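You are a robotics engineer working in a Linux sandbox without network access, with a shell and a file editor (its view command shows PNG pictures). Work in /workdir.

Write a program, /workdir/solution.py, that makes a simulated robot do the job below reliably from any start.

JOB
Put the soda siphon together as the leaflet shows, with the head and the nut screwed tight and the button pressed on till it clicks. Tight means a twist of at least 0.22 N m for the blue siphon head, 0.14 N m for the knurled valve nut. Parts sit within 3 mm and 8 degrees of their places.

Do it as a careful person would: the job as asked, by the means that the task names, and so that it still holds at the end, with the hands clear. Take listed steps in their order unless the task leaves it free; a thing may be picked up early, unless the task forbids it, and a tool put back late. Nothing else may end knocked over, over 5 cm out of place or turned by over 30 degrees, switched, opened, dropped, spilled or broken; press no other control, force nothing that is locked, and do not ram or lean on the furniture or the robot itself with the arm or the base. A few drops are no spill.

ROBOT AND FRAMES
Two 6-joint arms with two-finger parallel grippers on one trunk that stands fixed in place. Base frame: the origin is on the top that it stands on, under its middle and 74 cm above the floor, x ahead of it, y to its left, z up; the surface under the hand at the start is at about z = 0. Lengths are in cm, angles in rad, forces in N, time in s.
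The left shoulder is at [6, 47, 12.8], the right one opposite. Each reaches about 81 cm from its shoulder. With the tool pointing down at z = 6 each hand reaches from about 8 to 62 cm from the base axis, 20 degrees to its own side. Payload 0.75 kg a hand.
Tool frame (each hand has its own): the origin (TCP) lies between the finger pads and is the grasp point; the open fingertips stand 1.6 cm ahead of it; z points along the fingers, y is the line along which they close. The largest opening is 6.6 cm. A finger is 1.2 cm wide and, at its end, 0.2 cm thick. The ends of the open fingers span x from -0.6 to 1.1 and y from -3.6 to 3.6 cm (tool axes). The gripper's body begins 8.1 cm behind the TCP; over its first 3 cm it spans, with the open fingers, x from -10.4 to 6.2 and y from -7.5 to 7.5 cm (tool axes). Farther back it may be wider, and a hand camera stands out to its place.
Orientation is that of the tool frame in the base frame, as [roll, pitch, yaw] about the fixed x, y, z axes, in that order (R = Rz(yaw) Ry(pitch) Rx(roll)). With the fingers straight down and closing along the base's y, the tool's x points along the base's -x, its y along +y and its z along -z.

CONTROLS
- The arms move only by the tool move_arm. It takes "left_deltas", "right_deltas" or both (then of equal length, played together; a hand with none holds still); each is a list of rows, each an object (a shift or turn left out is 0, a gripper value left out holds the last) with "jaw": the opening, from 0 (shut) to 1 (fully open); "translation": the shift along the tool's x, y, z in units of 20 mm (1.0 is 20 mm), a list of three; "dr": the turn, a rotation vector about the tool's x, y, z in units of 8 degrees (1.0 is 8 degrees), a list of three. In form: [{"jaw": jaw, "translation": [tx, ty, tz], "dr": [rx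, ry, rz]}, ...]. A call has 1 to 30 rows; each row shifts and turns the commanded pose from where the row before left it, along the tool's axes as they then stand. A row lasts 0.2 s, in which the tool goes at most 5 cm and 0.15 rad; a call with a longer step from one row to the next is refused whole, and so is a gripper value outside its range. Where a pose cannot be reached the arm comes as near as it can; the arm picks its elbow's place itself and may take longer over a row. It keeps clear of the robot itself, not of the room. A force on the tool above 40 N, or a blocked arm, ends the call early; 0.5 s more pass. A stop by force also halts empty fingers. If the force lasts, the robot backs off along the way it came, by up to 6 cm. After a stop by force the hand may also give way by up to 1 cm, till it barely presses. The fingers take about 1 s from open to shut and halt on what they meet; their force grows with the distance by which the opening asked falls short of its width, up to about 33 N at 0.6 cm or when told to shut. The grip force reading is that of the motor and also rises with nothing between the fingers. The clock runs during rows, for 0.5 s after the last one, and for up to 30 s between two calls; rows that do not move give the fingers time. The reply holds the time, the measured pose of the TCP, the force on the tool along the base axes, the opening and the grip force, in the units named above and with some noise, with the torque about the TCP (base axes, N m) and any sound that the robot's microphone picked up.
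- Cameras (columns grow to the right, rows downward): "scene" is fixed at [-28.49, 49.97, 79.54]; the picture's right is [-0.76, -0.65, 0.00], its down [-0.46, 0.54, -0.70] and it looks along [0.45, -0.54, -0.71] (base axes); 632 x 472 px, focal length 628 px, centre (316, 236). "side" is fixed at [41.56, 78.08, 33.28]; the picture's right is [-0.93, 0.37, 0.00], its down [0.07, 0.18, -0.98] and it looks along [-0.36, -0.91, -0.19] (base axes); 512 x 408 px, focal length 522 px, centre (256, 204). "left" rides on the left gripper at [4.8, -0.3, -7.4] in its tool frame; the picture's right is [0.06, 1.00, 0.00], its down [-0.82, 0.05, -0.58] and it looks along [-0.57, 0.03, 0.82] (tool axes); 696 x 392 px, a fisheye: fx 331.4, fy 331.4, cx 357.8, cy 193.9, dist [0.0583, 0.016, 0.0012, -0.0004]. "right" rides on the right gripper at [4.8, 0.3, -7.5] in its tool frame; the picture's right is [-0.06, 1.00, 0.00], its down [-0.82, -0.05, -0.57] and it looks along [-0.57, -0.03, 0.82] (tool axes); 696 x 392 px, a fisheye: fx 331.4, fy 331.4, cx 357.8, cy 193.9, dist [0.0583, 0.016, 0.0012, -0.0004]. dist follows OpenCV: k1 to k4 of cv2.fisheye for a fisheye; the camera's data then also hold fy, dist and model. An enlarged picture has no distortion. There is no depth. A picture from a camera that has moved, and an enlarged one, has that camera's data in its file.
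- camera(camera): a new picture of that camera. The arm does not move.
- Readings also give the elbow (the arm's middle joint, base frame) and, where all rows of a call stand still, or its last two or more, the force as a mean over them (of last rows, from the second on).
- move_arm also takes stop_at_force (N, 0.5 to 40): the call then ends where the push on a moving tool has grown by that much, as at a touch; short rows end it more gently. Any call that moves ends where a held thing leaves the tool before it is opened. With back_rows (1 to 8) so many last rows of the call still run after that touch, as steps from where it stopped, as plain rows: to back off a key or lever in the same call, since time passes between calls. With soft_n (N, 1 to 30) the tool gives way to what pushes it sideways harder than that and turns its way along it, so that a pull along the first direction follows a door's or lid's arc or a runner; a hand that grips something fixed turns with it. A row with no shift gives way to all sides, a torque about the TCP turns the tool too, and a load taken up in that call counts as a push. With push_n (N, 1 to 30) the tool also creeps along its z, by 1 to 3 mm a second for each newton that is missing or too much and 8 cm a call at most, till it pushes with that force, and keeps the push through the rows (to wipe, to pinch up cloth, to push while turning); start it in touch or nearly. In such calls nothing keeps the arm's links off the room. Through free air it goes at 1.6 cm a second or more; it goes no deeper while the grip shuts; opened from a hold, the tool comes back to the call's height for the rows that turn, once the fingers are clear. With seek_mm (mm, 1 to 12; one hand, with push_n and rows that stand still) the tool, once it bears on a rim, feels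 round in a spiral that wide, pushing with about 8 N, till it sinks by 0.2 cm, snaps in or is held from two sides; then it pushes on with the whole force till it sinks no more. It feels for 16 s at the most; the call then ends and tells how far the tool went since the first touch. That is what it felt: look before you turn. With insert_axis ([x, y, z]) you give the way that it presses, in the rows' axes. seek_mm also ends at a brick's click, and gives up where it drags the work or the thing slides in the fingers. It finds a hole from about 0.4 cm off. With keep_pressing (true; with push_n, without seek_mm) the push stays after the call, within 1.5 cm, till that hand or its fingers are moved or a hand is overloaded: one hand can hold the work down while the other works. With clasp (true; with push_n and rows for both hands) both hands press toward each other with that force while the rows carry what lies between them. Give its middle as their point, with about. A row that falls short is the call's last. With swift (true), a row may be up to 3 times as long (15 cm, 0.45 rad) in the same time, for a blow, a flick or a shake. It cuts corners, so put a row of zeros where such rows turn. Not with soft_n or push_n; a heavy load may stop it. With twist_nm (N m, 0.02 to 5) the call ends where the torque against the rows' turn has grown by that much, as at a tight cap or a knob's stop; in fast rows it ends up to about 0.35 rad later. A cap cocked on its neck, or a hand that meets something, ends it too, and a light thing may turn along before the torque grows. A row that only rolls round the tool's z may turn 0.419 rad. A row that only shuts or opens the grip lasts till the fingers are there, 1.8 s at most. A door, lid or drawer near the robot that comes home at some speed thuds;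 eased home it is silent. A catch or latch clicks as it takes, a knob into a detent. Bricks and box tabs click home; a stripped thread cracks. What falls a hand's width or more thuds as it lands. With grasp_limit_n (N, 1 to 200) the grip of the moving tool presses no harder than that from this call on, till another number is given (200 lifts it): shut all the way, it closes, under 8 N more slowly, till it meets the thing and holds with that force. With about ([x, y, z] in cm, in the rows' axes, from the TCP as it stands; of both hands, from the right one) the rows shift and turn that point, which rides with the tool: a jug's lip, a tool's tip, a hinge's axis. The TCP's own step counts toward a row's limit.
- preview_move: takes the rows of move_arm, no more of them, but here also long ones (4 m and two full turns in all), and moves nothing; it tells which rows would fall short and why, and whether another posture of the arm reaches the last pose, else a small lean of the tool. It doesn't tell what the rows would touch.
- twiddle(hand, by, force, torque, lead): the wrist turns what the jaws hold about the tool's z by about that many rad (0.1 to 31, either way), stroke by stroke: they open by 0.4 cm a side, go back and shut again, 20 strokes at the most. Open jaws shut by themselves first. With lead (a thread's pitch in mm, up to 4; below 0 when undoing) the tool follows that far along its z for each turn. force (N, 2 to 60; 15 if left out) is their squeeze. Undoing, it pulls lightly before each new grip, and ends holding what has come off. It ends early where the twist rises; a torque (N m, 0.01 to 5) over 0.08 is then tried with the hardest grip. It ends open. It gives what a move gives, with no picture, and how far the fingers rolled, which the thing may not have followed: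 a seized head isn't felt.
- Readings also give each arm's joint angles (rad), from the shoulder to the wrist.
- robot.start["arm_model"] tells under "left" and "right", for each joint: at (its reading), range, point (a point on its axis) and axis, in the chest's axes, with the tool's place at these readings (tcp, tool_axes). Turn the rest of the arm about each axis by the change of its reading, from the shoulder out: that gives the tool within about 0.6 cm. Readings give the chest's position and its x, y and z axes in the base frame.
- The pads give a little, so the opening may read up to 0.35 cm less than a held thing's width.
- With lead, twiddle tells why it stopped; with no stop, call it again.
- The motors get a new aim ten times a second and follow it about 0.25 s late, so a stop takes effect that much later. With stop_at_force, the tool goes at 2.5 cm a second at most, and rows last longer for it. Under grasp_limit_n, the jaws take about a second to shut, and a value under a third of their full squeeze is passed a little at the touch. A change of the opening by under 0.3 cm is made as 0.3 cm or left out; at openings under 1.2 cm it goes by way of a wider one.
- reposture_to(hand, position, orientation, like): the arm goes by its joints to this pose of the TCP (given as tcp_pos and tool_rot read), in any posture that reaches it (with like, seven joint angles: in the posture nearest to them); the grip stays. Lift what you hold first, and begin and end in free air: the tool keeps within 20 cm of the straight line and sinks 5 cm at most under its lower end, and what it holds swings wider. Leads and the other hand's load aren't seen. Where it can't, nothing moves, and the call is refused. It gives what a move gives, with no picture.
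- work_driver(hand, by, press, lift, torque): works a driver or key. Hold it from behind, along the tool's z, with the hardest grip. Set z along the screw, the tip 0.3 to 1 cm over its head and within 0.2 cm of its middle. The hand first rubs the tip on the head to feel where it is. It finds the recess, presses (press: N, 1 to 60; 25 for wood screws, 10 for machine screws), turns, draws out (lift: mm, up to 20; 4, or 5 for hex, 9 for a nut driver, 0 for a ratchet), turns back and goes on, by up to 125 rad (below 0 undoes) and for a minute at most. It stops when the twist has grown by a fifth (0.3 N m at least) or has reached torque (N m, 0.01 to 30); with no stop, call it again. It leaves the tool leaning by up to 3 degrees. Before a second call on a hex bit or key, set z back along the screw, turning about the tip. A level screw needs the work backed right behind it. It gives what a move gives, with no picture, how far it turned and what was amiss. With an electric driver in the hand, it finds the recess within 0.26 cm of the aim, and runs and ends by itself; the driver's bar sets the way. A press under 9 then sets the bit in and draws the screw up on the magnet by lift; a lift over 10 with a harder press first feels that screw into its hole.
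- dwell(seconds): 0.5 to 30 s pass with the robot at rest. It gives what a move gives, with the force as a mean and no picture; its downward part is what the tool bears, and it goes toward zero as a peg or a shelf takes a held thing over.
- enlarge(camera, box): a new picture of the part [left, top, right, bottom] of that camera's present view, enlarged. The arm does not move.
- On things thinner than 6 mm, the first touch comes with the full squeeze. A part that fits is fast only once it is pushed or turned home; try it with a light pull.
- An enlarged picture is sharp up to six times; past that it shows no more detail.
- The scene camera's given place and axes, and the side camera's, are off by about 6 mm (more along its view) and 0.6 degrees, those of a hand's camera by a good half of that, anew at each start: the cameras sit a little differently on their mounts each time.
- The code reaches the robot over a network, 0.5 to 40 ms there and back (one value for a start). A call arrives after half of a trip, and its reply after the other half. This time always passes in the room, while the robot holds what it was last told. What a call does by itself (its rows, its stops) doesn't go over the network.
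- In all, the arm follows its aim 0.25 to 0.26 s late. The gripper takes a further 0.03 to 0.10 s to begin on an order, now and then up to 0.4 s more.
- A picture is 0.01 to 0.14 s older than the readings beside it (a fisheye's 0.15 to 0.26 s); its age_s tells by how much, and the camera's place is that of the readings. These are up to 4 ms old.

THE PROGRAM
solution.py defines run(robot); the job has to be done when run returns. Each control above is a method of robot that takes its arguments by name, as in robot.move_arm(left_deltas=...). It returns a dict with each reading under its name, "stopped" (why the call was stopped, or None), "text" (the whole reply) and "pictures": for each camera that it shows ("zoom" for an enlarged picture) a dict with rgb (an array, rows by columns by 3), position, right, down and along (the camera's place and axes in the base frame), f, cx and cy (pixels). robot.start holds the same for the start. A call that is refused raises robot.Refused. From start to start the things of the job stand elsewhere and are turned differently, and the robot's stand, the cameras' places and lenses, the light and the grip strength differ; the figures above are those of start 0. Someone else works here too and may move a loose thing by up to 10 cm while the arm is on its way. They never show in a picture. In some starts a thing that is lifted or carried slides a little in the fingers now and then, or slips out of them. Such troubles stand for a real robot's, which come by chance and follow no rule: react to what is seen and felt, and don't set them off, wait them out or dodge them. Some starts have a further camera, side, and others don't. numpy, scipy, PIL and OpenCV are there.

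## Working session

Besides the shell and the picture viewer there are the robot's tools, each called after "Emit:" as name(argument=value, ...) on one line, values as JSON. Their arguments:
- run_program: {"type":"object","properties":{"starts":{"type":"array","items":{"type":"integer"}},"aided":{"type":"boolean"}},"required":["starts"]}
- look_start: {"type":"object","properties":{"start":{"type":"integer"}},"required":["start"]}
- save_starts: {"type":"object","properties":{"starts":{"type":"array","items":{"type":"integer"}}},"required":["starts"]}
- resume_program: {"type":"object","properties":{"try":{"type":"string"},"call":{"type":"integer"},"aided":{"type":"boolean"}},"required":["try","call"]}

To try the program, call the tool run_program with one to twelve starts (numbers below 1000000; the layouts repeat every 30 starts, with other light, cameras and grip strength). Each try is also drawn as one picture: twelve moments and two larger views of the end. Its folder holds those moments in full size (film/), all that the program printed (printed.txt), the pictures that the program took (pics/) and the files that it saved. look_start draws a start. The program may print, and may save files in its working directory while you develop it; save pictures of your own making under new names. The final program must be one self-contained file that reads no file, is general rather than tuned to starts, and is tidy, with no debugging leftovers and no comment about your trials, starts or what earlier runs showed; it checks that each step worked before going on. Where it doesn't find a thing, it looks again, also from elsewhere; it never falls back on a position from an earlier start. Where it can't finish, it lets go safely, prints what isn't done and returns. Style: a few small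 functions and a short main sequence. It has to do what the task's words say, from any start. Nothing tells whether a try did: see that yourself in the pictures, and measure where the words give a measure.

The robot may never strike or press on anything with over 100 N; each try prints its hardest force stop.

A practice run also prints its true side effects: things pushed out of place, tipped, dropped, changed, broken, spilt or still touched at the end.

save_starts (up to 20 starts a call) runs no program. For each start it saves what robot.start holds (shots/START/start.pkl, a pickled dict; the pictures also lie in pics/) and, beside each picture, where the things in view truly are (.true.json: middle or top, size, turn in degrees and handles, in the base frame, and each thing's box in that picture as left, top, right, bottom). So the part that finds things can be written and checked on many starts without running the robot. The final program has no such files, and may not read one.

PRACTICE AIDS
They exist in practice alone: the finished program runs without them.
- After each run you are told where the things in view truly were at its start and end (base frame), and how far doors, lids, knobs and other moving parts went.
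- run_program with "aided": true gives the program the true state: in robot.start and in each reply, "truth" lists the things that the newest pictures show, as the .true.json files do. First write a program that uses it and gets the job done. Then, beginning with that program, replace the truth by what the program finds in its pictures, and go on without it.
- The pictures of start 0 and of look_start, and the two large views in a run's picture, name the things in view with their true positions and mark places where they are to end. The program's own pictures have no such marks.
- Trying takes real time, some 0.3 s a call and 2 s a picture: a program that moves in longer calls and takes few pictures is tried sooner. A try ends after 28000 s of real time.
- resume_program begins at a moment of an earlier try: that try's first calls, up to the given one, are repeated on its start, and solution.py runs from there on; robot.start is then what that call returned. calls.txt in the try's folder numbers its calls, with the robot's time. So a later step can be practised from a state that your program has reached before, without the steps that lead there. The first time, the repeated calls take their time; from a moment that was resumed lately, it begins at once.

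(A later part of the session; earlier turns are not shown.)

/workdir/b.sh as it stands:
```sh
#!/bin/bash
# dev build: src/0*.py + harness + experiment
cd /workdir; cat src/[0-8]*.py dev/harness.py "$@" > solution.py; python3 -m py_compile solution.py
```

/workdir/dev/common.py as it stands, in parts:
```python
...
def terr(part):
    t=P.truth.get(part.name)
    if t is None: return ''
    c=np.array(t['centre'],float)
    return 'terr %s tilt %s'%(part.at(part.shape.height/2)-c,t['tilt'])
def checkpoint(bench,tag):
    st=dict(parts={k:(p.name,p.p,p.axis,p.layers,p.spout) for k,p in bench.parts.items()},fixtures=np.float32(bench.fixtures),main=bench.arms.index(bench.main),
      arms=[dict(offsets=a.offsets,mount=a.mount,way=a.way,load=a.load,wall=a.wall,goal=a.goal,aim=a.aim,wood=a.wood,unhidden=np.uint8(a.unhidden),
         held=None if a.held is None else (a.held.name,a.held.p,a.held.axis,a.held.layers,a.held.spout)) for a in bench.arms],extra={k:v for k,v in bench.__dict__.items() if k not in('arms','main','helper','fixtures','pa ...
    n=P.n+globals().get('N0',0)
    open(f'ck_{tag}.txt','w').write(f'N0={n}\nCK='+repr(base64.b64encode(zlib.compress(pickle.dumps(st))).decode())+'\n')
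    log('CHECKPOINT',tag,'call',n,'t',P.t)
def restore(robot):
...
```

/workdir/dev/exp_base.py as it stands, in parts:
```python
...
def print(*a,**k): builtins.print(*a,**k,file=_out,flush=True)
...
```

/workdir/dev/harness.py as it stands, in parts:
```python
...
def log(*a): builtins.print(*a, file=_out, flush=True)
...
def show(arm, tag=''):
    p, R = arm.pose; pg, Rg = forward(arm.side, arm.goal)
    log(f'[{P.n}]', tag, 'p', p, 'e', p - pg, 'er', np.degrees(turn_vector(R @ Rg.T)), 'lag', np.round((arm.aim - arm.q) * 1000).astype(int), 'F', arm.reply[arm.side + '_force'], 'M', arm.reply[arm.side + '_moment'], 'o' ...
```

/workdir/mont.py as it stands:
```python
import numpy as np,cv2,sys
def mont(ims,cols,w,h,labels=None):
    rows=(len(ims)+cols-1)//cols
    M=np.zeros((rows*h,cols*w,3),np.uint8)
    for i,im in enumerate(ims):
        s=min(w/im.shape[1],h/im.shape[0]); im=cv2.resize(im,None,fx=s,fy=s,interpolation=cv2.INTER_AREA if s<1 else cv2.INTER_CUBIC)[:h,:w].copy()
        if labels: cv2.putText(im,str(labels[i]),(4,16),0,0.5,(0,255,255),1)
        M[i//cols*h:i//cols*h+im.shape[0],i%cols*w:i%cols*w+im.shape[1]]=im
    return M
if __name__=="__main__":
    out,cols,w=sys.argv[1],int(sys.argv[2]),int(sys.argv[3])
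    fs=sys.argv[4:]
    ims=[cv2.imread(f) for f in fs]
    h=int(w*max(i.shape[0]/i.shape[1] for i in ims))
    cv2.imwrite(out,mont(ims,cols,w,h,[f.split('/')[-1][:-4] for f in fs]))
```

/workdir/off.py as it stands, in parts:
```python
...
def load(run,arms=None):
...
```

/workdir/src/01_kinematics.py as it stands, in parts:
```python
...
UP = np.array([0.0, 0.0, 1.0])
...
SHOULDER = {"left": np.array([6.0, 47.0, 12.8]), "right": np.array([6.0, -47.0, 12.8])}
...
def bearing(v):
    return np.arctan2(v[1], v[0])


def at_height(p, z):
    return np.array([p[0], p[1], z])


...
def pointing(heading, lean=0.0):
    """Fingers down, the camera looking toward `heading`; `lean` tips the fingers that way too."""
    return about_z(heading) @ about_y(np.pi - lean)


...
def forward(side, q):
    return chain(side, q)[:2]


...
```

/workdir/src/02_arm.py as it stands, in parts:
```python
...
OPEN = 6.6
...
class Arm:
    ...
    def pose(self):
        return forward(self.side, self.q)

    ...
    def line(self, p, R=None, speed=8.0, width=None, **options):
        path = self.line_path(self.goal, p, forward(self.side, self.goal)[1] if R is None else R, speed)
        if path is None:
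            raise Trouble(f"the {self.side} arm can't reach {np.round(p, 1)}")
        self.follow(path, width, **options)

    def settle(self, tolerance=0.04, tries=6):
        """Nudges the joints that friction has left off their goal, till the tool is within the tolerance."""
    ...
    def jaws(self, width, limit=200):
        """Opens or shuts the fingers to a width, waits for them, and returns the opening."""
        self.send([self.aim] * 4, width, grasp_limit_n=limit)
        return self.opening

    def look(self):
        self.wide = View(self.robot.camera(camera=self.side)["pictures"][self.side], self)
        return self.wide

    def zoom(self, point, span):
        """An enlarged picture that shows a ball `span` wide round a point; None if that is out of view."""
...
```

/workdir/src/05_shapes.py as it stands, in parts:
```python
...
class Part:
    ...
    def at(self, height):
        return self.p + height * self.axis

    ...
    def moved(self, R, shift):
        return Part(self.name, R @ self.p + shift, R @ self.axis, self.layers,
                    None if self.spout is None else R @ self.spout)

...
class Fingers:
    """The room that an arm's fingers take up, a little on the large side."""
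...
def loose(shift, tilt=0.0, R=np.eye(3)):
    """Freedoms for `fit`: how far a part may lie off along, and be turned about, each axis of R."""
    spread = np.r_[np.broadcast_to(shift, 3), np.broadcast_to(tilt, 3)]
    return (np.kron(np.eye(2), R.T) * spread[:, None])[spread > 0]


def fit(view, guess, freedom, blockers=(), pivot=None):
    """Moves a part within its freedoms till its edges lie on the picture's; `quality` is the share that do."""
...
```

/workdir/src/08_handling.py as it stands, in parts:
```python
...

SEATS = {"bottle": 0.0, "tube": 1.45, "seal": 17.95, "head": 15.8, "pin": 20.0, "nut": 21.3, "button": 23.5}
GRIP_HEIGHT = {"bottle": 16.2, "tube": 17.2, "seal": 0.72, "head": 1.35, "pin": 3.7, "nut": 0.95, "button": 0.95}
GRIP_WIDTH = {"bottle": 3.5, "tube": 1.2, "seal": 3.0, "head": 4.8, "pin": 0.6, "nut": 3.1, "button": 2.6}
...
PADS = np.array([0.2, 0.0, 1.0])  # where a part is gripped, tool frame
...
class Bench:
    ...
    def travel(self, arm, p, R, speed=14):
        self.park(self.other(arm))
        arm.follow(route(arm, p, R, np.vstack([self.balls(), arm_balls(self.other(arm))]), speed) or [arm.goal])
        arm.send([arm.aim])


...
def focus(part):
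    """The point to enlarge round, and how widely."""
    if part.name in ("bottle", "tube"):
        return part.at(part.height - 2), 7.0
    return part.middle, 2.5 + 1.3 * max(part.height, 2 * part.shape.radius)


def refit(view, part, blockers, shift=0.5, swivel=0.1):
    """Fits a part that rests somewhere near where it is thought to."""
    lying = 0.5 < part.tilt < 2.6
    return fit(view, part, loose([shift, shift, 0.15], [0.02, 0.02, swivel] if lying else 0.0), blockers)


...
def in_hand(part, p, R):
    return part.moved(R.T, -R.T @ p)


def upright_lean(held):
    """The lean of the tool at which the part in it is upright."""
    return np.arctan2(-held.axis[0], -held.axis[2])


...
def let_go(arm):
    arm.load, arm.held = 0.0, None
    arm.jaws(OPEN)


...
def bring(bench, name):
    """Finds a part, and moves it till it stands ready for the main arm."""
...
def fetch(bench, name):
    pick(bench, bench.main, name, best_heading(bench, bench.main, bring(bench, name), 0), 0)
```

View /workdir/v/a.jpg

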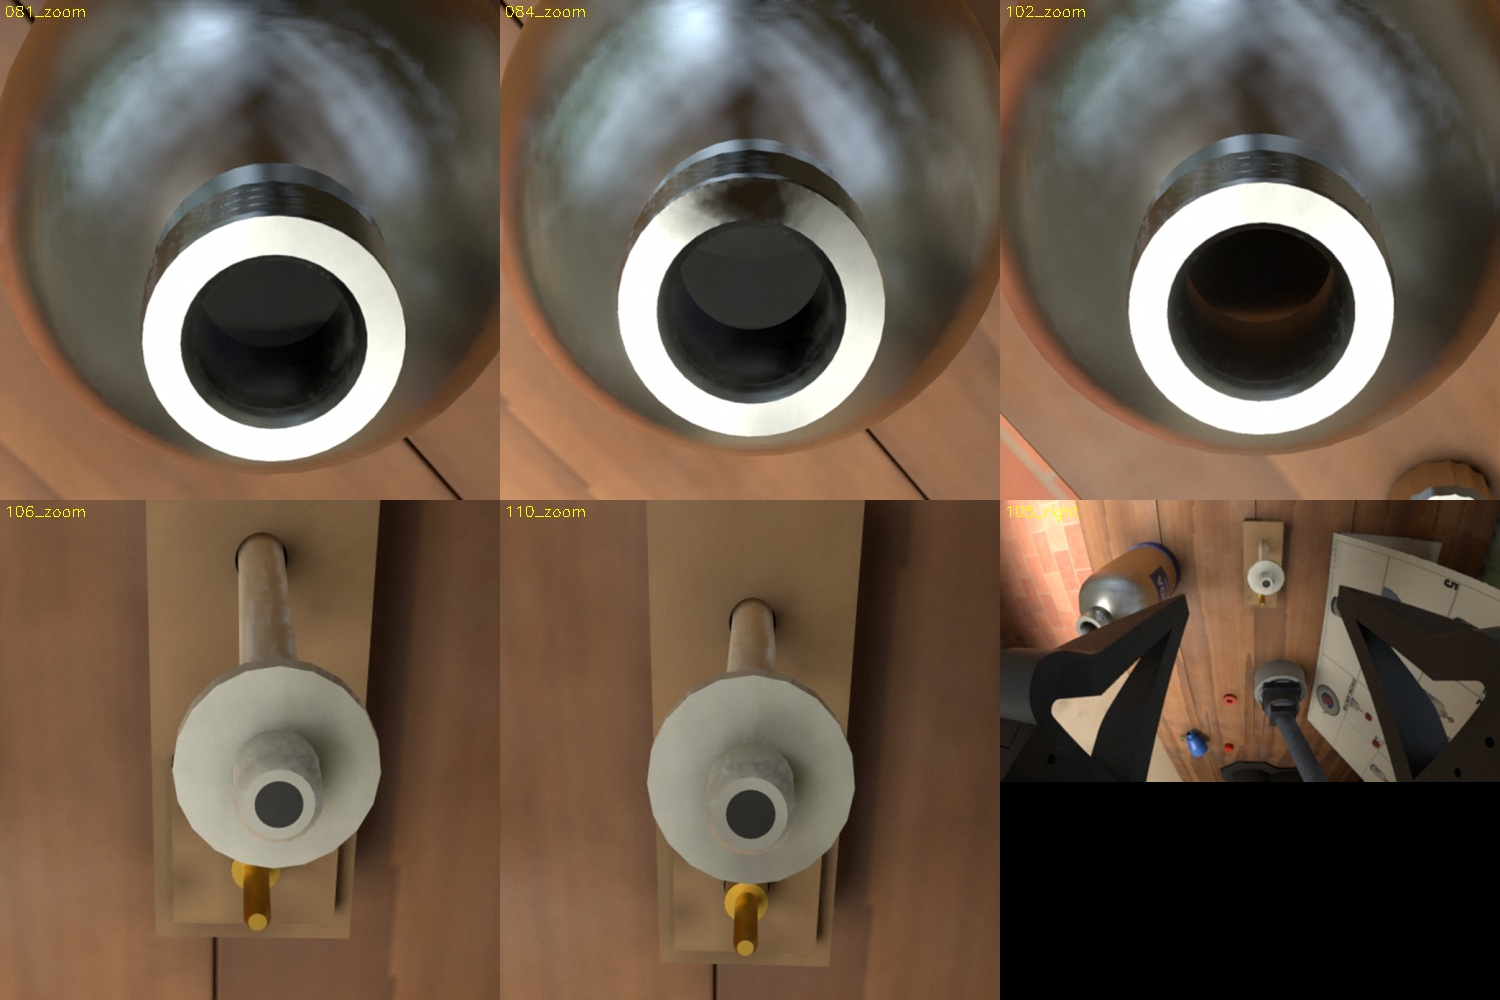

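```bash
cd /workdir && sed -i 's/"tube": 17.2, "seal"/"tube": 17.45, "seal"/; s/loose(\[shift, shift, 0.15\]/loose([shift, shift, 0.1 if lying else 0.04]/' src/08_handling.py && cat > src/09_fitting.py <<'E'
# ---------------------------------------------------------------- fitting the parts onto the bottle

SIGHT_OFFSETS = {"tube": (0.0, 1.8), "head": (2.9, 2.0)}  # how far short of and above the stack a part is sighted


def carrying_pose(held, point, heading):
    """The tool's pose that has the part in it upright, with the middle of its underside at a point."""
    R = pointing(heading, upright_lean(held))
    return point - R @ held.p, R


def sighting_pose(held, stack, heading):
    short, above = SIGHT_OFFSETS.get(held.name, (2.8, 3.0))
    return carrying_pose(held, stack.top + above * UP + short * pointing(heading)[:, 0], heading)


def held_part(arm):
    return arm.held.moved(*arm.pose[::-1])


def refit_held(view, arm):
    """Measures how the part lies in the fingers."""
    p, R = arm.pose
    part = fit(view, held_part(arm), loose([0.2, 0.08, 0.12], [0.015, 0.05, 0], R), [Fingers(arm)], p + R @ PADS)
    log("held", P.n, in_hand(part, p, R).p, in_hand(part, p, R).axis, "was", arm.held.p, arm.held.axis, round(part.quality, 2), terr(part))
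    arm.held = in_hand(part, p, R)
    return part


def sight(bench, arm):
    """Measures the part in the hand and the top of the stack from one standpoint."""
    stack, part = bench.parts["bottle"], held_part(arm)
    arm.look()
    part = refit_held(arm.zoom(part.middle, 3 + part.height * 0.7 + part.shape.radius), arm)
    seen = refit(arm.zoom(*focus(stack)), stack, [Fingers(arm), part])
    log("stack", P.n, seen.p, seen.p - stack.p, round(seen.quality, 2), terr(seen))
    bench.parts["bottle"] = seen
    return seen
E
cat > dev/e21.py <<'E'
def lower(arm,stack,heading,levels):
    for z in levels:
        arm.line(*carrying_pose(arm.held,stack.at(z),heading),speed=4); show(arm,'z %.2f is %.2f'%(z,held_part(arm).p[2]))
def experiment(robot):
    b=restore(robot); arm=b.main
    fetch(b,'tube'); checkpoint(b,'tube')
    stack=b.parts['bottle']; h=bearing(stack.p-SHOULDER[arm.side])
    b.travel(arm,*sighting_pose(arm.held,stack,h),speed=10); show(arm,'sight')
    stack=sight(b,arm)
    arm.line(*carrying_pose(arm.held,stack.top+0.7*UP,h),speed=4); arm.settle(.06,4); show(arm,'above')
    stack=sight(b,arm)
    lower(arm,stack,h,[15,4,3,2.5,2,1.5,1,.5])
    arm.look(); arm.zoom(stack.top,7); log(P.truth['tube'])
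    let_go(arm); arm.line(arm.pose[0]+4*UP); arm.look(); arm.zoom(stack.top,7); log(P.truth['tube'])
    stack.layers['tube']=SEATS['tube']
    checkpoint(b,'tubein')
    fetch(b,'seal'); checkpoint(b,'seal')
    b.travel(arm,*sighting_pose(arm.held,stack,h),speed=10); show(arm,'sight')
    stack=sight(b,arm)
    arm.line(*carrying_pose(arm.held,stack.top+0.4*UP,h),speed=4); arm.settle(.04,6); show(arm,'above')
    stack=sight(b,arm)
    lower(arm,stack,h,[19,18.6,18.2,17.8,17.4])
    arm.look(); arm.zoom(stack.top,7); log(P.truth['seal'])
    let_go(arm); arm.line(arm.pose[0]+4*UP); arm.look(); arm.zoom(stack.top,7); log(P.truth['seal'])
    stack.layers['seal']=SEATS['seal']
    checkpoint(b,'sealin')
E
./b.sh dev/common.py runs/013_start48/ck_bottle.txt dev/e21.py
```

```text
(no output)
```

Emit:
resume_program(try="runs/013_start48", call=81, aided=true)

```text
start 48: the program ran to its end; ended at 258 s after 82 calls; force stops 0; side effects: none; picture: runs/014_start48/film.png
truly, at the start (base frame, cm): steel siphon bottle middle [15.3, -34.1, 8.8], turned -105.0 degrees; dip tube middle [4.0, -27.2, 9.2], turned 90.0 degrees; red neck seal middle [10.4, 6.4, 0.5], turned -7.0 degrees; brass valve pin middle [4.0, -20.8, 6.4], turned 90.0 degrees; blue siphon head middle [22.3, 23.2, 1.6], turned 24.0 degrees; knurled valve nut middle [24.5, -8.5, 0.9], turned 59.0 degrees; red thumb button middle [12.1, 27.0, 0.8], turned -118.0 degrees
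truly, at the end (base frame, cm): steel siphon bottle middle [20.7, -21.7, 8.8], turned -101.0 degrees; dip tube middle [20.7, -21.7, 10.3], turned 47.0 degrees; red neck seal middle [20.7, -21.7, 19.3], turned -12.0 degrees; brass valve pin middle [4.0, -20.8, 6.4], turned 90.0 degrees; blue siphon head middle [22.3, 23.2, 1.6], turned 24.0 degrees; knurled valve nut middle [24.5, -8.5, 0.9], turned 59.0 degrees; red thumb button middle [12.1, 27.0, 0.8], turned -118.0 degrees; leaflet middle [-16.5, -7.9, 13.3], turned 92.0 degrees
```

```bash
cd /workdir; cat runs/014_start48/out.txt | cut -c1-260; ls runs/014_start48/pics | grep png | tail -30
```

```text
find tube 6 [  4.5 -27.    9.2] [  4.09 -27.17   0.41] [0. 0. 1.] 0.69 terr [0.09 0.03 0.01] tilt 0
pick tube 9 right 1.67 0 [  4.11 -27.2    0.39] [ 0.01 -0.02 -0.02] 0.68 terr [ 0.11  0.   -0.01] tilt 0
[12] at grip p [  4.12 -26.99  18.85] e [0.04 0.01 0.01] er [-0.15 -0.14 -0.14] lag [  2 -19  10   0 -13   0] F [0.4, 7.9, 4.6] M [-0.37, 0.02, 0.02] o 6.59 0.1
[13] gripped p [  4.13 -27.02  18.82] e [ 0.05 -0.02 -0.02] er [-0.15 -0.14 -0.14] lag [  3 -18   9   0 -13   0] F [-2.4, 8.6, 5.8] M [-0.38, -0.06, -0.06] o 1.04 29.5
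[14] lifted p [  3.94 -26.83  25.53] e [-0.14  0.17  0.19] er [-0.1   0.16  0.22] lag [ 0 -4 -4  0 -1 -3] F [2.3, -6.2, -9.8] M [0.41, 0.11, 0.05] o 1.04 29.9
CHECKPOINT tube call 95 t 168.9
[16] sight p [ 21.7  -22.13  38.02] e [0.09 0.11 0.26] er [ 0.08 -0.21  0.03] lag [ 3 -8  4  0 -3 -3] F [-5.1, -9.6, -13.8] M [0.35, -0.31, -0.08] o 1.04 29.8
held 18 [ 0.27  0.09 18.41] [-0.  0. -1.] was [ 0.16  0.04 18.46] [ 0. -0. -1.] 0.85 terr [0.19 0.1  0.02] tilt 0
stack 19 [ 21.47 -22.4   -0.03] [ 0.   -0.   -0.03] 0.81 terr [ 0.17  0.1  -0.08] tilt 0
[24] above p [ 21.71 -22.14  36.82] e [0.04 0.11 0.24] er [ 0.16 -0.3   0.06] lag [  0 -28  14   1   0  -5] F [7.2, 9.9, 8.4] M [0.43, -0.15, -0.03] o 1.04 30.2
held 26 [ 0.26  0.13 18.39] [-0.  0. -1.] was [ 0.27  0.09 18.41] [-0.  0. -1.] 0.85 terr [0.22 0.07 0.03] tilt 0
stack 27 [ 21.48 -22.4   -0.02] [0.01 0.   0.01] 0.77 terr [ 0.18  0.1  -0.07] tilt 0
[28] z 15.00 is 15.16 p [ 21.78 -22.15  33.54] e [0.07 0.13 0.18] er [-0.11  0.17  0.14] lag [ -3 -35  17   1 -15  -1] F [6.3, 12.7, 9.9] M [-0.42, 0.2, -0.06] o 1.04 30.1
[29] z 4.00 is 4.15 p [ 21.87 -22.31  22.54] e [ 0.16 -0.03  0.17] er [-0.09 -0.19 -0.24] lag [ -1 -27   9   1 -11   2] F [7.8, 10.0, 4.7] M [-0.34, 0.32, -0.02] o 1.04 30.5
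[30] z 3.00 is 3.33 p [ 21.64 -22.15  21.72] e [-0.07  0.12  0.35] er [ 0.24 -0.03  0.07] lag [  0 -25  12   1 -14  -5] F [5.2, 8.0, 5.4] M [-0.4, 0.15, 0.0] o 1.04 29.4
[31] z 2.50 is 2.62 p [ 21.73 -22.21  21.01] e [0.02 0.07 0.14] er [-0.24 -0.25  0.19] lag [ -8  -2   9   3 -12  -5] F [-0.2, 0.6, 6.8] M [-0.4, 0.21, -0.02] o 1.04 29.3
[32] z 2.00 is 2.32 p [ 21.65 -22.21  20.71] e [-0.06  0.07  0.34] er [-0.04  0.04  0.14] lag [ -6 -26  13   3 -18  -4] F [4.2, 9.5, 5.1] M [-0.41, 0.2, 0.01] o 1.04 29.4
[33] z 1.50 is 1.84 p [ 21.68 -22.24  20.23] e [-0.03  0.04  0.36] er [ 0.11 -0.03  0.16] lag [ -5 -24  12   2 -16  -2] F [4.2, 7.7, 4.7] M [-0.38, 0.28, -0.01] o 1.04 29.8
[34] z 1.00 is 1.50 p [ 21.69 -22.22  19.89] e [-0.02  0.05  0.52] er [ 0.22 -0.08 -0.23] lag [ -4   4  15   2 -19  -1] F [-0.5, 0.0, 21.4] M [-0.6, 0.3, -0.03] o 1.04 30.0
[35] z 0.50 is 1.42 p [ 21.71 -22.16  19.81] e [0.   0.11 0.94] er [ 0.89 -0.52  0.12] lag [ -5  14  21   2 -19  -3] F [0.6, 1.0, 27.6] M [-0.56, 0.27, -0.01] o 1.04 30.0
{'name': 'dip tube', 'centre': [21.3, -22.4, 10.3], 'size': [2.9, 2.9, 17.6], 'yaw': 52.0, 'tilt': 0, 'foot_top_z': [1.5, 19.1]}
{'name': 'dip tube', 'centre': [20.8, -21.7, 10.3], 'size': [2.9, 2.9, 17.6], 'yaw': 49.0, 'tilt': 1, 'foot_top_z': [1.5, 19.1]}
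CHECKPOINT tubein call 122 t 198.0
find seal 46 [10.5   6.    0.45] [10.61  6.33 -0.04] [0. 0. 1.] 0.59 terr [ 0.21 -0.07 -0.09] tilt 0
pick seal 50 right 1.01 0 [10.44  6.45 -0.1 ] [-0.17  0.12 -0.06] 0.82 terr [ 0.04  0.05 -0.15] tilt 0
[53] at grip p [10.62  6.62  1.64] e [0.07 0.   0.02] er [-0.01 -0.02 -0.01] lag [ -2  -9  12   3 -14  -3] F [1.3, 12.2, 11.4] M [-0.68, -0.11, -0.02] o 6.59 0.0
[54] gripped p [10.83  6.53  1.63] e [ 0.28 -0.09  0.01] er [-0.11  0.03 -0.13] lag [  2  -8  10   2 -15   0] F [-0.1, -11.1, 4.9] M [0.26, -0.2, 0.03] o 2.59 6.3
[55] lifted p [10.29  6.81  4.56] e [-0.26  0.19 -0.05] er [-0.27  0.22 -0.18] lag [  0 -57   5  -1  -9  -3] F [0.5, 3.6, -6.9] M [0.15, -0.11, -0.01] o 2.55 6.2
CHECKPOINT seal call 136 t 231.2
[58] sight p [ 20.17 -24.53  23.89] e [0.06 0.03 0.12] er [-0.15 -0.18 -0.05] lag [ -5 -26   8   1   0  -6] F [7.5, 9.6, 3.3] M [0.33, -0.08, 0.06] o 2.55 5.9
held 60 [0.15 0.17 2.03] [ 0.03  0.   -1.  ] was [0.24 0.   1.74] [-0. -0. -1.] 0.61 terr [ 0.25  0.21 -0.39] tilt 0
stack 61 [ 21.28 -22.38  -0.02] [-0.2   0.02 -0.  ] 0.31 terr [ 0.58 -0.78 -0.07] tilt 0
[68] above p [ 21.37 -22.34  21.51] e [-0.16 -0.06  0.05] er [-0.25  0.24  0.38] lag [ 0 -1 10  1 -4 -2] F [0.5, 0.0, 3.7] M [0.32, -0.3, 0.02] o 2.55 5.7
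held 70 [0.12 0.13 2.12] [ 0.06  0.01 -1.  ] was [0.15 0.17 2.03] [ 0.03  0.   -1.  ] 0.61 terr [ 0.25  0.25 -0.46] tilt 2
stack 71 [ 20.9  -21.6    0.03] [-0.37  0.78  0.05] 0.73 terr [ 0.2   0.   -0.02] tilt 0
[72] z 19.00 is 19.29 p [ 21.15 -21.25  21.41] e [0.01 0.2  0.26] er [ 0.18 -0.08  0.07] lag [ 1 -3 -4  2 -1  2] F [-5.0, -10.5, -7.0] M [0.4, -0.24, 0.04] o 2.55 6.1
[73] z 18.60 is 18.88 p [ 21.13 -21.35  20.99] e [-0.01  0.1   0.25] er [-0.05  0.1   0.07] lag [ -5 -30  13   2 -15  -4] F [6.8, 11.4, 5.3] M [-0.3, 0.31, 0.0] o 2.55 5.9
[74] z 18.20 is 18.65 p [ 21.11 -21.38  20.77] e [-0.03  0.07  0.43] er [ 0.29 -0.12  0.09] lag [ -5 -24  12   2 -14  -4] F [6.6, 10.4, 8.7] M [-0.36, 0.3, 0.0] o 2.55 5.8
[75] z 17.80 is 18.38 p [ 21.11 -21.39  20.5 ] e [-0.03  0.06  0.56] er [ 0.57 -0.19  0.03] lag [ -4   8  13   1 -14  -3] F [-0.3, 0.8, 14.5] M [-0.53, 0.13, 0.01] o 2.55 6.6
[76] z 17.40 is 17.68 p [ 21.2  -21.4   19.79] e [0.06 0.05 0.25] er [-0.08  0.05 -0.01] lag [ -3  -2  13  -3 -15  -3] F [-1.0, 1.4, 9.1] M [-0.37, 0.23, -0.01] o 2.63 8.6
{'name': 'red neck seal', 'centre': [20.7, -21.7, 19.3], 'size': [3.0, 3.0, 0.9], 'yaw': -12.0, 'tilt': 4, 'foot_top_z': [18.8, 19.9]}
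{'name': 'red neck seal', 'centre': [20.7, -21.7, 19.3], 'size': [3.0, 3.0, 0.9], 'yaw': -12.0, 'tilt': 4, 'foot_top_z': [18.7, 19.9]}
CHECKPOINT sealin call 163 t 257.8
wall 174 s cpu 6 s
103_zoom.png
104_left.png
105_right.png
108_right.png
109_zoom.png
113_zoom.png
122_right.png
123_zoom.png
124_zoom.png
131_right.png
132_zoom.png
133_zoom.png
143_right.png
144_zoom.png
148_right.png
149_zoom.png
153_left.png
154_zoom.png
159_zoom.png
170_right.png
171_zoom.png
172_zoom.png
180_right.png
181_zoom.png
182_zoom.png
189_right.png
190_zoom.png
193_right.png
194_zoom.png
```

```bash
cd /workdir && python3 mont.py v/a.jpg 4 400 runs/014_start48/pics/{123_zoom,124_zoom,133_zoom,144_zoom,149_zoom,154_zoom,159_zoom,171_zoom,172_zoom,181_zoom,190_zoom,194_zoom}.png
```

```text
(no output)
```

View /workdir/v/a.jpg

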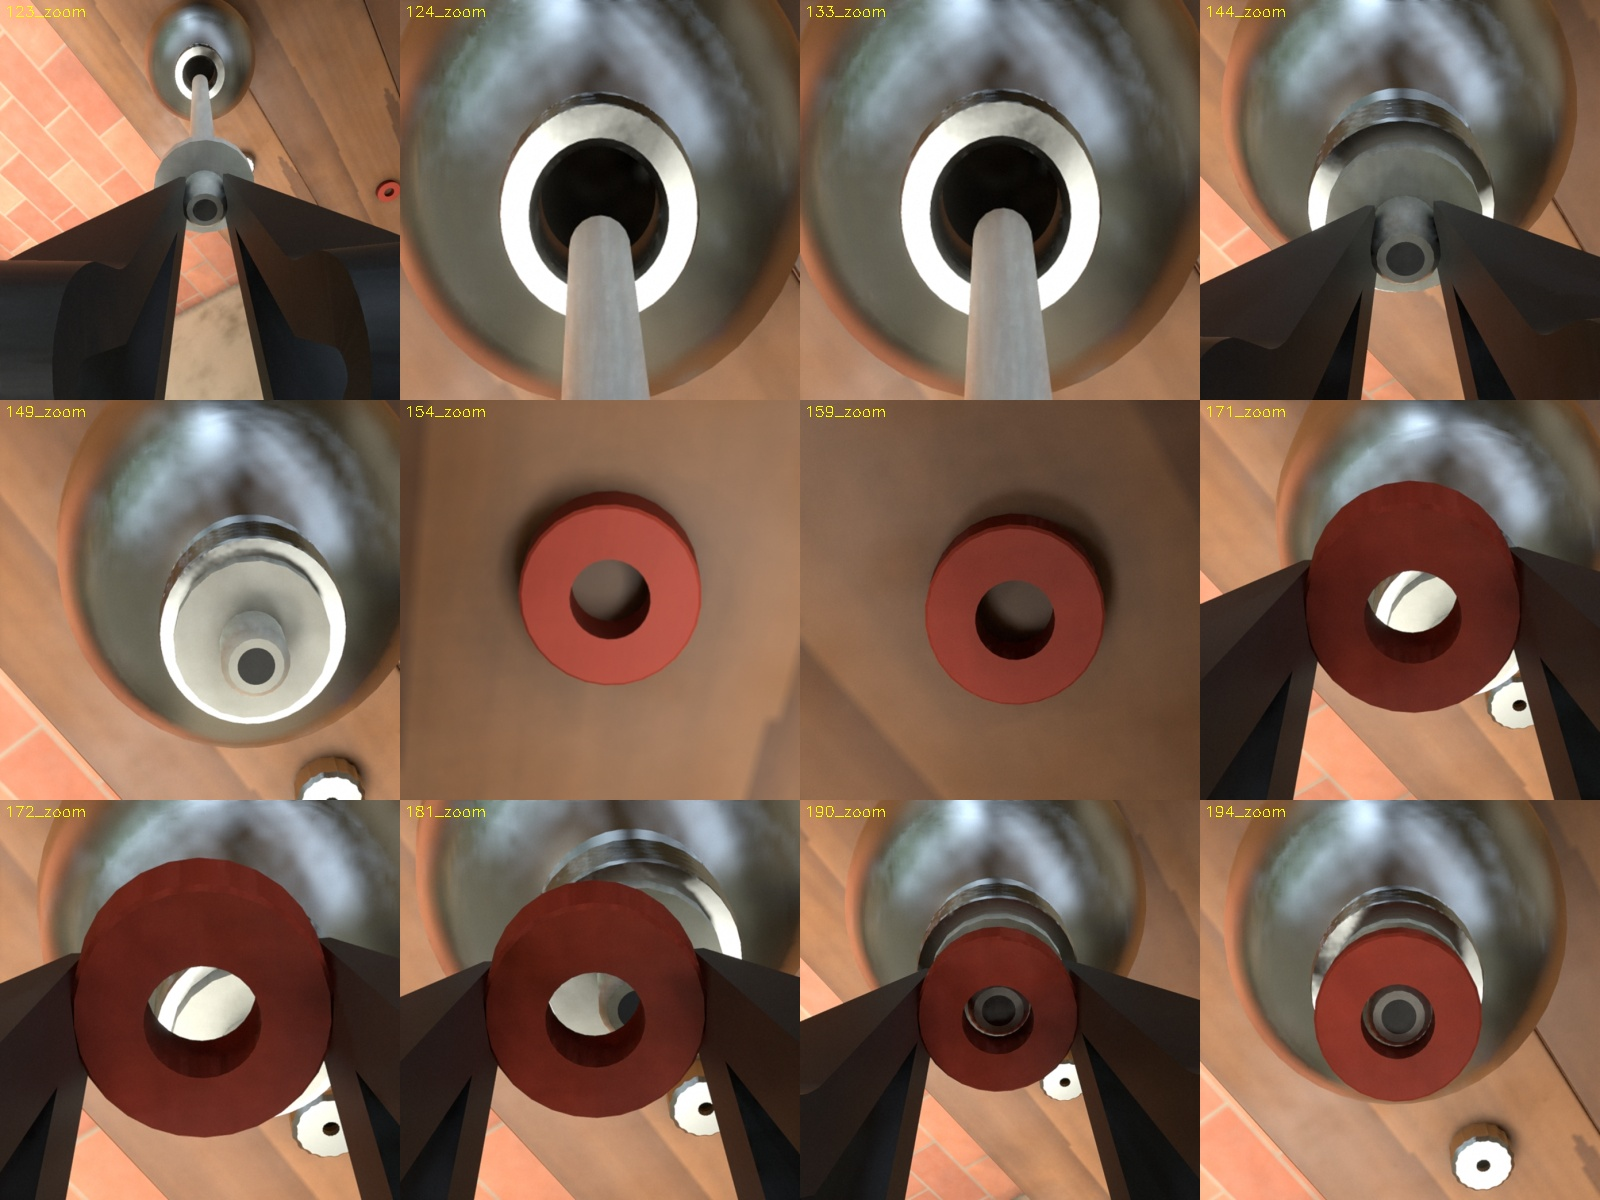

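```bash
cd /workdir && sed -i 's/stack.top + above \* UP + short/stack.top + above * UP - short/' src/09_fitting.py && sed -i 's/"tube": 1.45, "seal": 17.95/"tube": 1.5, "seal": 18.0/' src/08_handling.py && cat > dev/e22.py <<'E'
def lower(arm,stack,heading,levels):
    for z in levels:
        arm.line(*carrying_pose(arm.held,stack.at(z),heading),speed=4); show(arm,'z %.2f is %.2f'%(z,held_part(arm).p[2]))
def experiment(robot):
    b=restore(robot); arm=b.main
    stack=b.parts['bottle']; h=bearing(stack.p-SHOULDER[arm.side]); R=pointing(h)
    tips=np.array([0.2,0,1.6])
    arm.jaws(1.8)
    for z in [20.4,19.6,19.2,18.8,18.4,18.0,17.6,17.2]:
        arm.line(stack.at(z)-R@tips,R,speed=4); show(arm,'tips %.2f is %.2f'%(z,arm.pose[0][2]-1.6))
        if z in (19.6,18.4): arm.zoom(stack.top,7); log(P.truth['seal'])
    arm.zoom(stack.top,7); log(P.truth['seal'])
    arm.line(stack.at(23)-R@tips,R,speed=4); arm.jaws(OPEN); arm.zoom(stack.top,7); log(P.truth['seal'],P.truth['bottle'])
    checkpoint(b,'pressed')
    bring(b,'head'); checkpoint(b,'headup')
    fetch(b,'head'); checkpoint(b,'head')
    b.travel(arm,*sighting_pose(arm.held,stack,h),speed=10); show(arm,'sight')
    stack=sight(b,arm); checkpoint(b,'headsight')
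E
./b.sh dev/common.py runs/014_start48/ck_sealin.txt dev/e22.py; tail -3 runs/014_start48/calls.txt
```

```text
161 257.8 s move_arm
162 257.8 s camera
163 257.8 s enlarge
```

Emit:
resume_program(try="runs/014_start48", call=163, aided=true)

```text
start 48: the program ran to its end; ended at 269 s after 13 calls; force stops 1, the hardest at 40 N; side effects: sif seal is still touched; picture: runs/015_start48/film.png
truly, at the start (base frame, cm): steel siphon bottle middle [15.3, -34.1, 8.8], turned -105.0 degrees; dip tube middle [4.0, -27.2, 9.2], turned 90.0 degrees; red neck seal middle [10.4, 6.4, 0.5], turned -7.0 degrees; brass valve pin middle [4.0, -20.8, 6.4], turned 90.0 degrees; blue siphon head middle [22.3, 23.2, 1.6], turned 24.0 degrees; knurled valve nut middle [24.5, -8.5, 0.9], turned 59.0 degrees; red thumb button middle [12.1, 27.0, 0.8], turned -118.0 degrees
truly, at the end (base frame, cm): steel siphon bottle middle [20.7, -21.7, 8.8], turned -101.0 degrees; dip tube middle [20.7, -21.7, 10.3], turned 47.0 degrees; red neck seal middle [20.8, -21.6, 18.4], turned -12.0 degrees; brass valve pin middle [4.0, -20.8, 6.4], turned 90.0 degrees; blue siphon head middle [22.3, 23.2, 1.6], turned 24.0 degrees; knurled valve nut middle [24.5, -8.5, 0.9], turned 59.0 degrees; red thumb button middle [12.1, 27.0, 0.8], turned -118.0 degrees; leaflet middle [-16.5, -7.9, 13.3], turned 92.0 degrees
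~~~~^^^^^^^^^^^^^^^^^^^^^^^^^^^^^^
  File "solution.py", line 280, in line
    self.follow(path, width, **options)
    ~~~~~~~~~~~^^^^^^^^^^^^^^^^^^^^^^^^
  File "solution.py", line 255, in follow
    self.send(aims, width, **options)
    ~~~~~~~~~^^^^^^^^^^^^^^^^^^^^^^^^
  File "solution.py", line 243, in send
    raise Trouble(f"the {self.side} arm was stopped: {self.reply['stopped']}")
<run_path>.Trouble: the right arm was stopped: stopped in row 2 (right hand): the force on the tool passed its limit at 40 N (the readings are from after the stop); the commanded pose is now the measured one
```

```bash
cd /workdir && cat runs/015_start48/out.txt | cut -c1-230 | head -14; sed -n 60,80p runs/014_start48/calls.txt | head -0; python3 - <<'E'
import pickle
log=pickle.load(open('/workdir/runs/015_start48/log.pkl','rb'))
print(log[-1][2]['text']); print(log[-2][2]['text'])
E
python3 mont.py v/a.jpg 4 400 $(ls runs/015_start48/pics/*png | tail -4)
```

```text
[4] tips 20.40 is 20.55 p [ 20.95 -21.24  22.15] e [-0.06  0.18  0.12] er [-0.14  0.13  0.24] lag [ -1 -32  12   2 -13  -4] F [6.9, 10.4, 5.6] M [-0.44, 0.19, -0.04] o 1.81 0.0
[5] tips 19.60 is 19.88 p [ 21.   -21.34  21.48] e [-0.    0.08  0.25] er [ 0.31 -0.13  0.26] lag [ -4 -24   8   2  -8   0] F [5.7, 10.8, 7.1] M [-0.42, 0.15, -0.02] o 1.81 0.1
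{'name': 'red neck seal', 'centre': [20.7, -21.7, 19.3], 'size': [3.0, 3.0, 0.9], 'yaw': -12.0, 'tilt': 4, 'foot_top_z': [18.8, 19.9]}
[7] tips 19.20 is 19.64 p [ 21.02 -21.3   21.24] e [0.02 0.13 0.41] er [ 0.47 -0.2  -0.14] lag [ -4   4  12   2 -10   0] F [1.7, 1.6, 13.8] M [-0.42, 0.29, 0.03] o 1.81 0.1
[8] tips 18.80 is 19.33 p [ 21.04 -21.28  20.93] e [0.04 0.15 0.5 ] er [ 0.61 -0.32 -0.13] lag [ -5   5  14   2 -10  -7] F [2.2, 3.0, 15.4] M [-0.43, 0.24, 0.05] o 1.81 0.3
[9] tips 18.40 is 19.00 p [ 21.06 -21.24  20.6 ] e [0.06 0.19 0.57] er [ 0.71 -0.36 -0.12] lag [ -4   5  16   2 -11  -6] F [0.5, 1.7, 15.1] M [-0.44, 0.21, 0.03] o 1.81 0.3
{'name': 'red neck seal', 'centre': [20.7, -21.7, 18.5], 'size': [3.0, 3.0, 0.9], 'yaw': -12.0, 'tilt': 1, 'foot_top_z': [18.0, 18.9]}
[11] tips 18.00 is 18.88 p [ 21.07 -21.24  20.48] e [0.07 0.19 0.85] er [ 0.9  -0.5  -0.11] lag [ -5   9  22   3 -16  -6] F [2.7, 3.4, 25.6] M [-0.64, 0.24, 0.03] o 1.81 0.0
[12] tips 17.60 is 18.88 p [ 21.07 -21.24  20.48] e [0.07 0.19 1.25] er [ 1.32 -0.69 -0.11] lag [ -4  16  28   2 -21  -6] F [-0.4, 2.9, 32.0] M [-0.91, 0.13, -0.17] o 1.81 0.0
[13] STOPPED stopped in row 2 (right hand): the force on the tool passed its limit at 40 N (the readings are from after the stop); the commanded pose is now the measured one
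Traceback (most recent call last):
  File "solution.py", line 1311, in run
    try: experiment(P)
         ~~~~~~~~~~^^^
time_s: 268.9
left_tcp_pos: [33.87, 38.44, 32.02]
left_tool_rot: [3.124, 0.111, 2.742]
left_force: [5.3, -1.2, 7.1]
left_moment: [0.09, 0.34, -0.03]
left_opening: 6.59
left_gripper_force: 0.1
left_joint angles: [0.304, -0.257, 0.0, 1.538, -0.007, 1.747, -0.098]
left_elbow: [4.19, 47.58, 43.3]
right_tcp_pos: [20.82, -21.54, 20.32]
right_tool_rot: [3.131, 0.03, -1.984]
right_force: [-0.6, 0.9, 0.7]
right_moment: [-0.26, 0.01, -0.01]
right_opening: 1.81
right_gripper_force: 0.2
right_joint angles: [1.035, -0.227, 0.0, 1.901, 0.014, 1.44, -0.126]
right_elbow: [5.5, -47.82, 43.41]
right joints allow a turn about the tool's z of: [3.142, -2.793]
chest position: [0.0, 0.01, 12.82]
chest axes: [[1.0, 0.0, 0.0], [0.0, 1.0, 0.0], [0.0, 0.0, 1.0]]
stops so far: 1, the hardest at 40 N
stopped in row 2 (right hand): the force on the tool passed its limit at 40 N (the readings are from after the stop); the commanded pose is now the measured one
time_s: 267.8
left_tcp_pos: [33.85, 38.44, 32.02]
left_tool_rot: [3.124, 0.11, 2.742]
left_force: [1.2, -0.6, 0.3]
left_moment: [-0.01, 0.0, -0.02]
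left_opening: 6.59
left_gripper_force: 0.0
left_joint angles: [0.304, -0.257, 0.0, 1.538, -0.007, 1.749, -0.098]
left_elbow: [4.2, 47.49, 43.3]
right_tcp_pos: [20.82, -21.54, 20.31]
right_tool_rot: [3.131, 0.022, -1.986]
right_force: [-0.4, 2.9, 32.0]
right_moment: [-0.91, 0.13, -0.17]
right_opening: 1.81
right_gripper_force: 0.0
right_joint angles: [1.035, -0.222, 0.0, 1.895, 0.012, 1.449, -0.122]
right_elbow: [5.6, -47.69, 43.39]
right joints allow a turn about the tool's z of: [3.142, -2.793]
chest position: [0.0, 0.01, 12.82]
chest axes: [[1.0, 0.0, 0.0002], [0.0, 1.0, -0.0002], [-0.0002, 0.0002, 1.0]]
```

```bash
cd /workdir
cat >> src/09_fitting.py <<'E'


def press(arm, force, floor):
    """Goes straight down till the hand bears this force or the TCP is at the floor; tells whether it bears it."""
    p = forward(arm.side, arm.goal)[0]
    for _ in range(14):
        missing = force - arm.reply[arm.side + "_force"][2]
        if missing < 2 or arm.pose[0][2] < floor:
            break
        p = p - min(missing / 22, 0.5) * UP
        arm.line(p, speed=4)
        show(arm, "press")
    return missing < 2


def ease_off(arm):
    arm.load = 0.0
    arm.line(at_height(forward(arm.side, arm.goal)[0], arm.pose[0][2]), speed=4)
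E
cat > dev/e22.py <<'E'
def experiment(robot):
    b=restore(robot); arm=b.main
    stack=b.parts['bottle']; h=bearing(stack.p-SHOULDER[arm.side]); R=pointing(h)
    tips=np.array([0.2,0,1.6])
    arm.jaws(1.8)
    arm.line(stack.at(20.4)-R@tips,R,speed=4); press(arm,30,19); ease_off(arm); show(arm,'eased')
    arm.line(stack.at(23)-R@tips,R,speed=4); arm.jaws(OPEN); arm.zoom(stack.top,7); log(P.truth['seal'],P.truth['bottle'])
    checkpoint(b,'pressed')
    bring(b,'head'); checkpoint(b,'headup')
    fetch(b,'head'); checkpoint(b,'head')
    b.travel(arm,*sighting_pose(arm.held,stack,h),speed=10); show(arm,'sight')
    stack=sight(b,arm); checkpoint(b,'headsight')
E
./b.sh dev/common.py runs/014_start48/ck_sealin.txt dev/e22.py
```

```text
(no output)
```

Emit:
resume_program(try="runs/014_start48", call=163, aided=true)

```text
start 48: the program ran to its end; ended at 354 s after 57 calls; force stops 0; side effects: sif head is still touched; picture: runs/016_start48/film.png
truly, at the start (base frame, cm): steel siphon bottle middle [15.3, -34.1, 8.8], turned -105.0 degrees; dip tube middle [4.0, -27.2, 9.2], turned 90.0 degrees; red neck seal middle [10.4, 6.4, 0.5], turned -7.0 degrees; brass valve pin middle [4.0, -20.8, 6.4], turned 90.0 degrees; blue siphon head middle [22.3, 23.2, 1.6], turned 24.0 degrees; knurled valve nut middle [24.5, -8.5, 0.9], turned 59.0 degrees; red thumb button middle [12.1, 27.0, 0.8], turned -118.0 degrees
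truly, at the end (base frame, cm): steel siphon bottle middle [20.7, -21.7, 8.8], turned -101.0 degrees; dip tube middle [20.7, -21.7, 10.3], turned 47.0 degrees; red neck seal middle [20.8, -21.7, 18.4], turned -12.0 degrees; brass valve pin middle [4.0, -20.8, 6.4], turned 90.0 degrees; blue siphon head middle [20.9, -20.4, 24.5], turned -130.0 degrees; knurled valve nut middle [24.5, -8.5, 0.9], turned 59.0 degrees; red thumb button middle [12.1, 27.0, 0.8], turned -118.0 degrees; leaflet middle [-16.5, -7.9, 13.3], turned 92.0 degrees
```

```bash
cd /workdir && cat runs/016_start48/out.txt | cut -c1-230; python3 mont.py v/a.jpg 4 400 $(ls runs/016_start48/pics/*png | tail -12)
```

```text
[5] press p [ 21.01 -21.36  21.68] e [0.01 0.06 0.15] er [0.07 0.04 0.36] lag [ -4 -27   8   2 -10   3] F [6.1, 12.0, 4.7] M [-0.38, 0.21, 0.01] o 1.81 0.0
[6] press p [ 21.04 -21.33  21.43] e [0.04 0.09 0.4 ] er [ 0.37 -0.15 -0.14] lag [ -3 -24  13   2 -12   1] F [6.6, 9.6, 8.6] M [-0.33, 0.3, 0.05] o 1.81 0.1
[7] press p [ 21.07 -21.29  21.04] e [0.07 0.14 0.51] er [ 0.58 -0.24 -0.13] lag [ -3   4  15   2 -12  -5] F [1.3, 1.6, 15.2] M [-0.4, 0.27, -0.01] o 1.81 0.0
[8] press p [ 21.09 -21.26  20.58] e [0.09 0.17 0.55] er [ 0.79 -0.33 -0.12] lag [-2  6 15  1 -9 -4] F [2.4, 1.9, 15.7] M [-0.41, 0.25, -0.02] o 1.81 0.0
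[9] press p [ 21.08 -21.29  20.47] e [0.08 0.14 0.94] er [ 1.16 -0.62 -0.11] lag [ -3  14  20  -4 -14  -5] F [0.1, 6.1, 27.0] M [-0.7, 0.16, -0.1] o 1.81 0.2
[10] press p [ 21.09 -21.29  20.47] e [0.09 0.14 1.08] er [ 1.27 -0.66 -0.11] lag [ -2  16  23  -4 -17  -4] F [0.1, 2.9, 28.2] M [-0.72, 0.25, -0.06] o 1.81 0.0
[11] eased p [ 21.11 -21.44  21.07] e [ 0.11 -0.01  0.6 ] er [ 0.34 -0.51 -0.13] lag [ -3 -20  -2   2  -6  -6] F [-0.7, -4.1, -7.9] M [0.46, -0.17, 0.04] o 1.81 0.0
{'name': 'red neck seal', 'centre': [20.8, -21.7, 18.4], 'size': [3.0, 3.0, 0.9], 'yaw': -12.0, 'tilt': 0, 'foot_top_z': [17.9, 18.8]} {'name': 'steel siphon bottle', 'centre': [20.7, -21.7, 8.8], 'size': [9.6, 9.4, 17.5], 'yaw': 
CHECKPOINT pressed call 177 t 273.1
find head 19 [20.5 23.   3.3] [19.87 25.49  3.13] [ 0.31 -0.91 -0.27] 0.62 terr [-1.41 -0.71  0.64] tilt 105
move head right (np.float64(1.9001505484464167), 0.92) [16.7  -1.66  2.43] [ 1.34 46.58  2.43 -1.47 -0.72]
pick head 24 right 1.9 0.92 [19.72 25.18  3.17] [-0.15 -0.31  0.04] 0.63 terr [-1.55 -1.05  0.8 ] tilt 105
[28] at grip p [20.34 23.31  3.56] e [-0.02  0.01 -0.06] er [-0.18 -0.18  0.08] lag [ -4 -49  -8   6  -1  -2] F [0.2, 1.1, -6.5] M [0.2, -0.06, -0.22] o 6.55 0.1
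[29] gripped p [20.35 23.34  3.68] e [-0.01  0.04  0.06] er [-0.08 -0.12  0.14] lag [ -3 -50  -4   5  -3  -3] F [-0.6, 1.2, -0.3] M [0.12, -0.17, -0.15] o 4.66 29.6
[30] lifted p [20.37 23.26  6.07] e [ 0.01 -0.04 -0.55] er [-0.69  0.13 -0.03] lag [ -4 -62  -5   7  -4  -8] F [-0.3, 1.6, -9.9] M [0.31, -0.04, -0.3] o 4.66 29.5
[34] put p [16.83 -1.65  2.68] e [0.13 0.01 0.4 ] er [ 0.27 -0.04 -0.01] lag [-1  0  4  3 -9 -4] F [3.0, 2.1, 7.1] M [-0.22, 0.22, 0.21] o 4.66 29.9
find head 40 [16.32 -1.57  3.3 ] [15.9  -1.68  0.04] [0. 0. 1.] 0.61 terr [0.7  1.62 0.04] tilt 0
CHECKPOINT headup call 203 t 326.8
find head 44 [15.9  -1.68  3.34] [15.9  -1.68  0.03] [0. 0. 1.] 0.64 terr [0.7  1.62 0.03] tilt 0
pick head 47 right 1.36 0 [15.9  -1.69  0.06] [ 0.   -0.01  0.03] 0.62 terr [0.7  1.61 0.06] tilt 0
[50] at grip p [15.9  -1.5   2.39] e [-0.04 -0.01 -0.02] er [-0.16  0.04 -0.02] lag [ -5  -5   7   3 -18   2] F [-1.2, 0.2, 4.1] M [-0.43, 0.16, 0.02] o 6.59 0.0
[51] gripped p [15.92 -1.51  2.21] e [-0.02 -0.02 -0.2 ] er [ 0.01  0.08 -0.25] lag [-4 -6  2  1 -9 -1] F [-1.9, -4.0, 3.9] M [0.31, 0.0, 0.0] o 4.74 30.0
[52] lifted p [15.97 -1.46  5.31] e [ 0.02  0.04 -0.1 ] er [-0.18 -0.04  0.16] lag [ -4 -44 -12  -1   2  -2] F [0.0, 0.9, -9.8] M [0.46, -0.03, -0.07] o 4.74 29.7
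CHECKPOINT head call 215 t 346.7
[54] sight p [ 22.44 -18.83  23.48] e [-0.02  0.1   0.07] er [-0.23  0.21 -0.09] lag [ -5 -34  10   2 -14   0] F [6.6, 12.5, 4.8] M [-0.35, 0.22, 0.07] o 4.74 29.6
held 56 [0.25 0.13 2.18] [ 0.  0. -1.] was [ 0.18 -0.    2.33] [ 0.  0. -1.] 0.63 terr [1.29 1.33 0.1 ] tilt 1
stack 57 [ 20.89 -21.59   0.  ] [-0.01  0.01 -0.03] 0.53 terr [ 0.19  0.11 -0.05] tilt 0
CHECKPOINT headsight call 220 t 353.2
wall 123 s cpu 12 s
```

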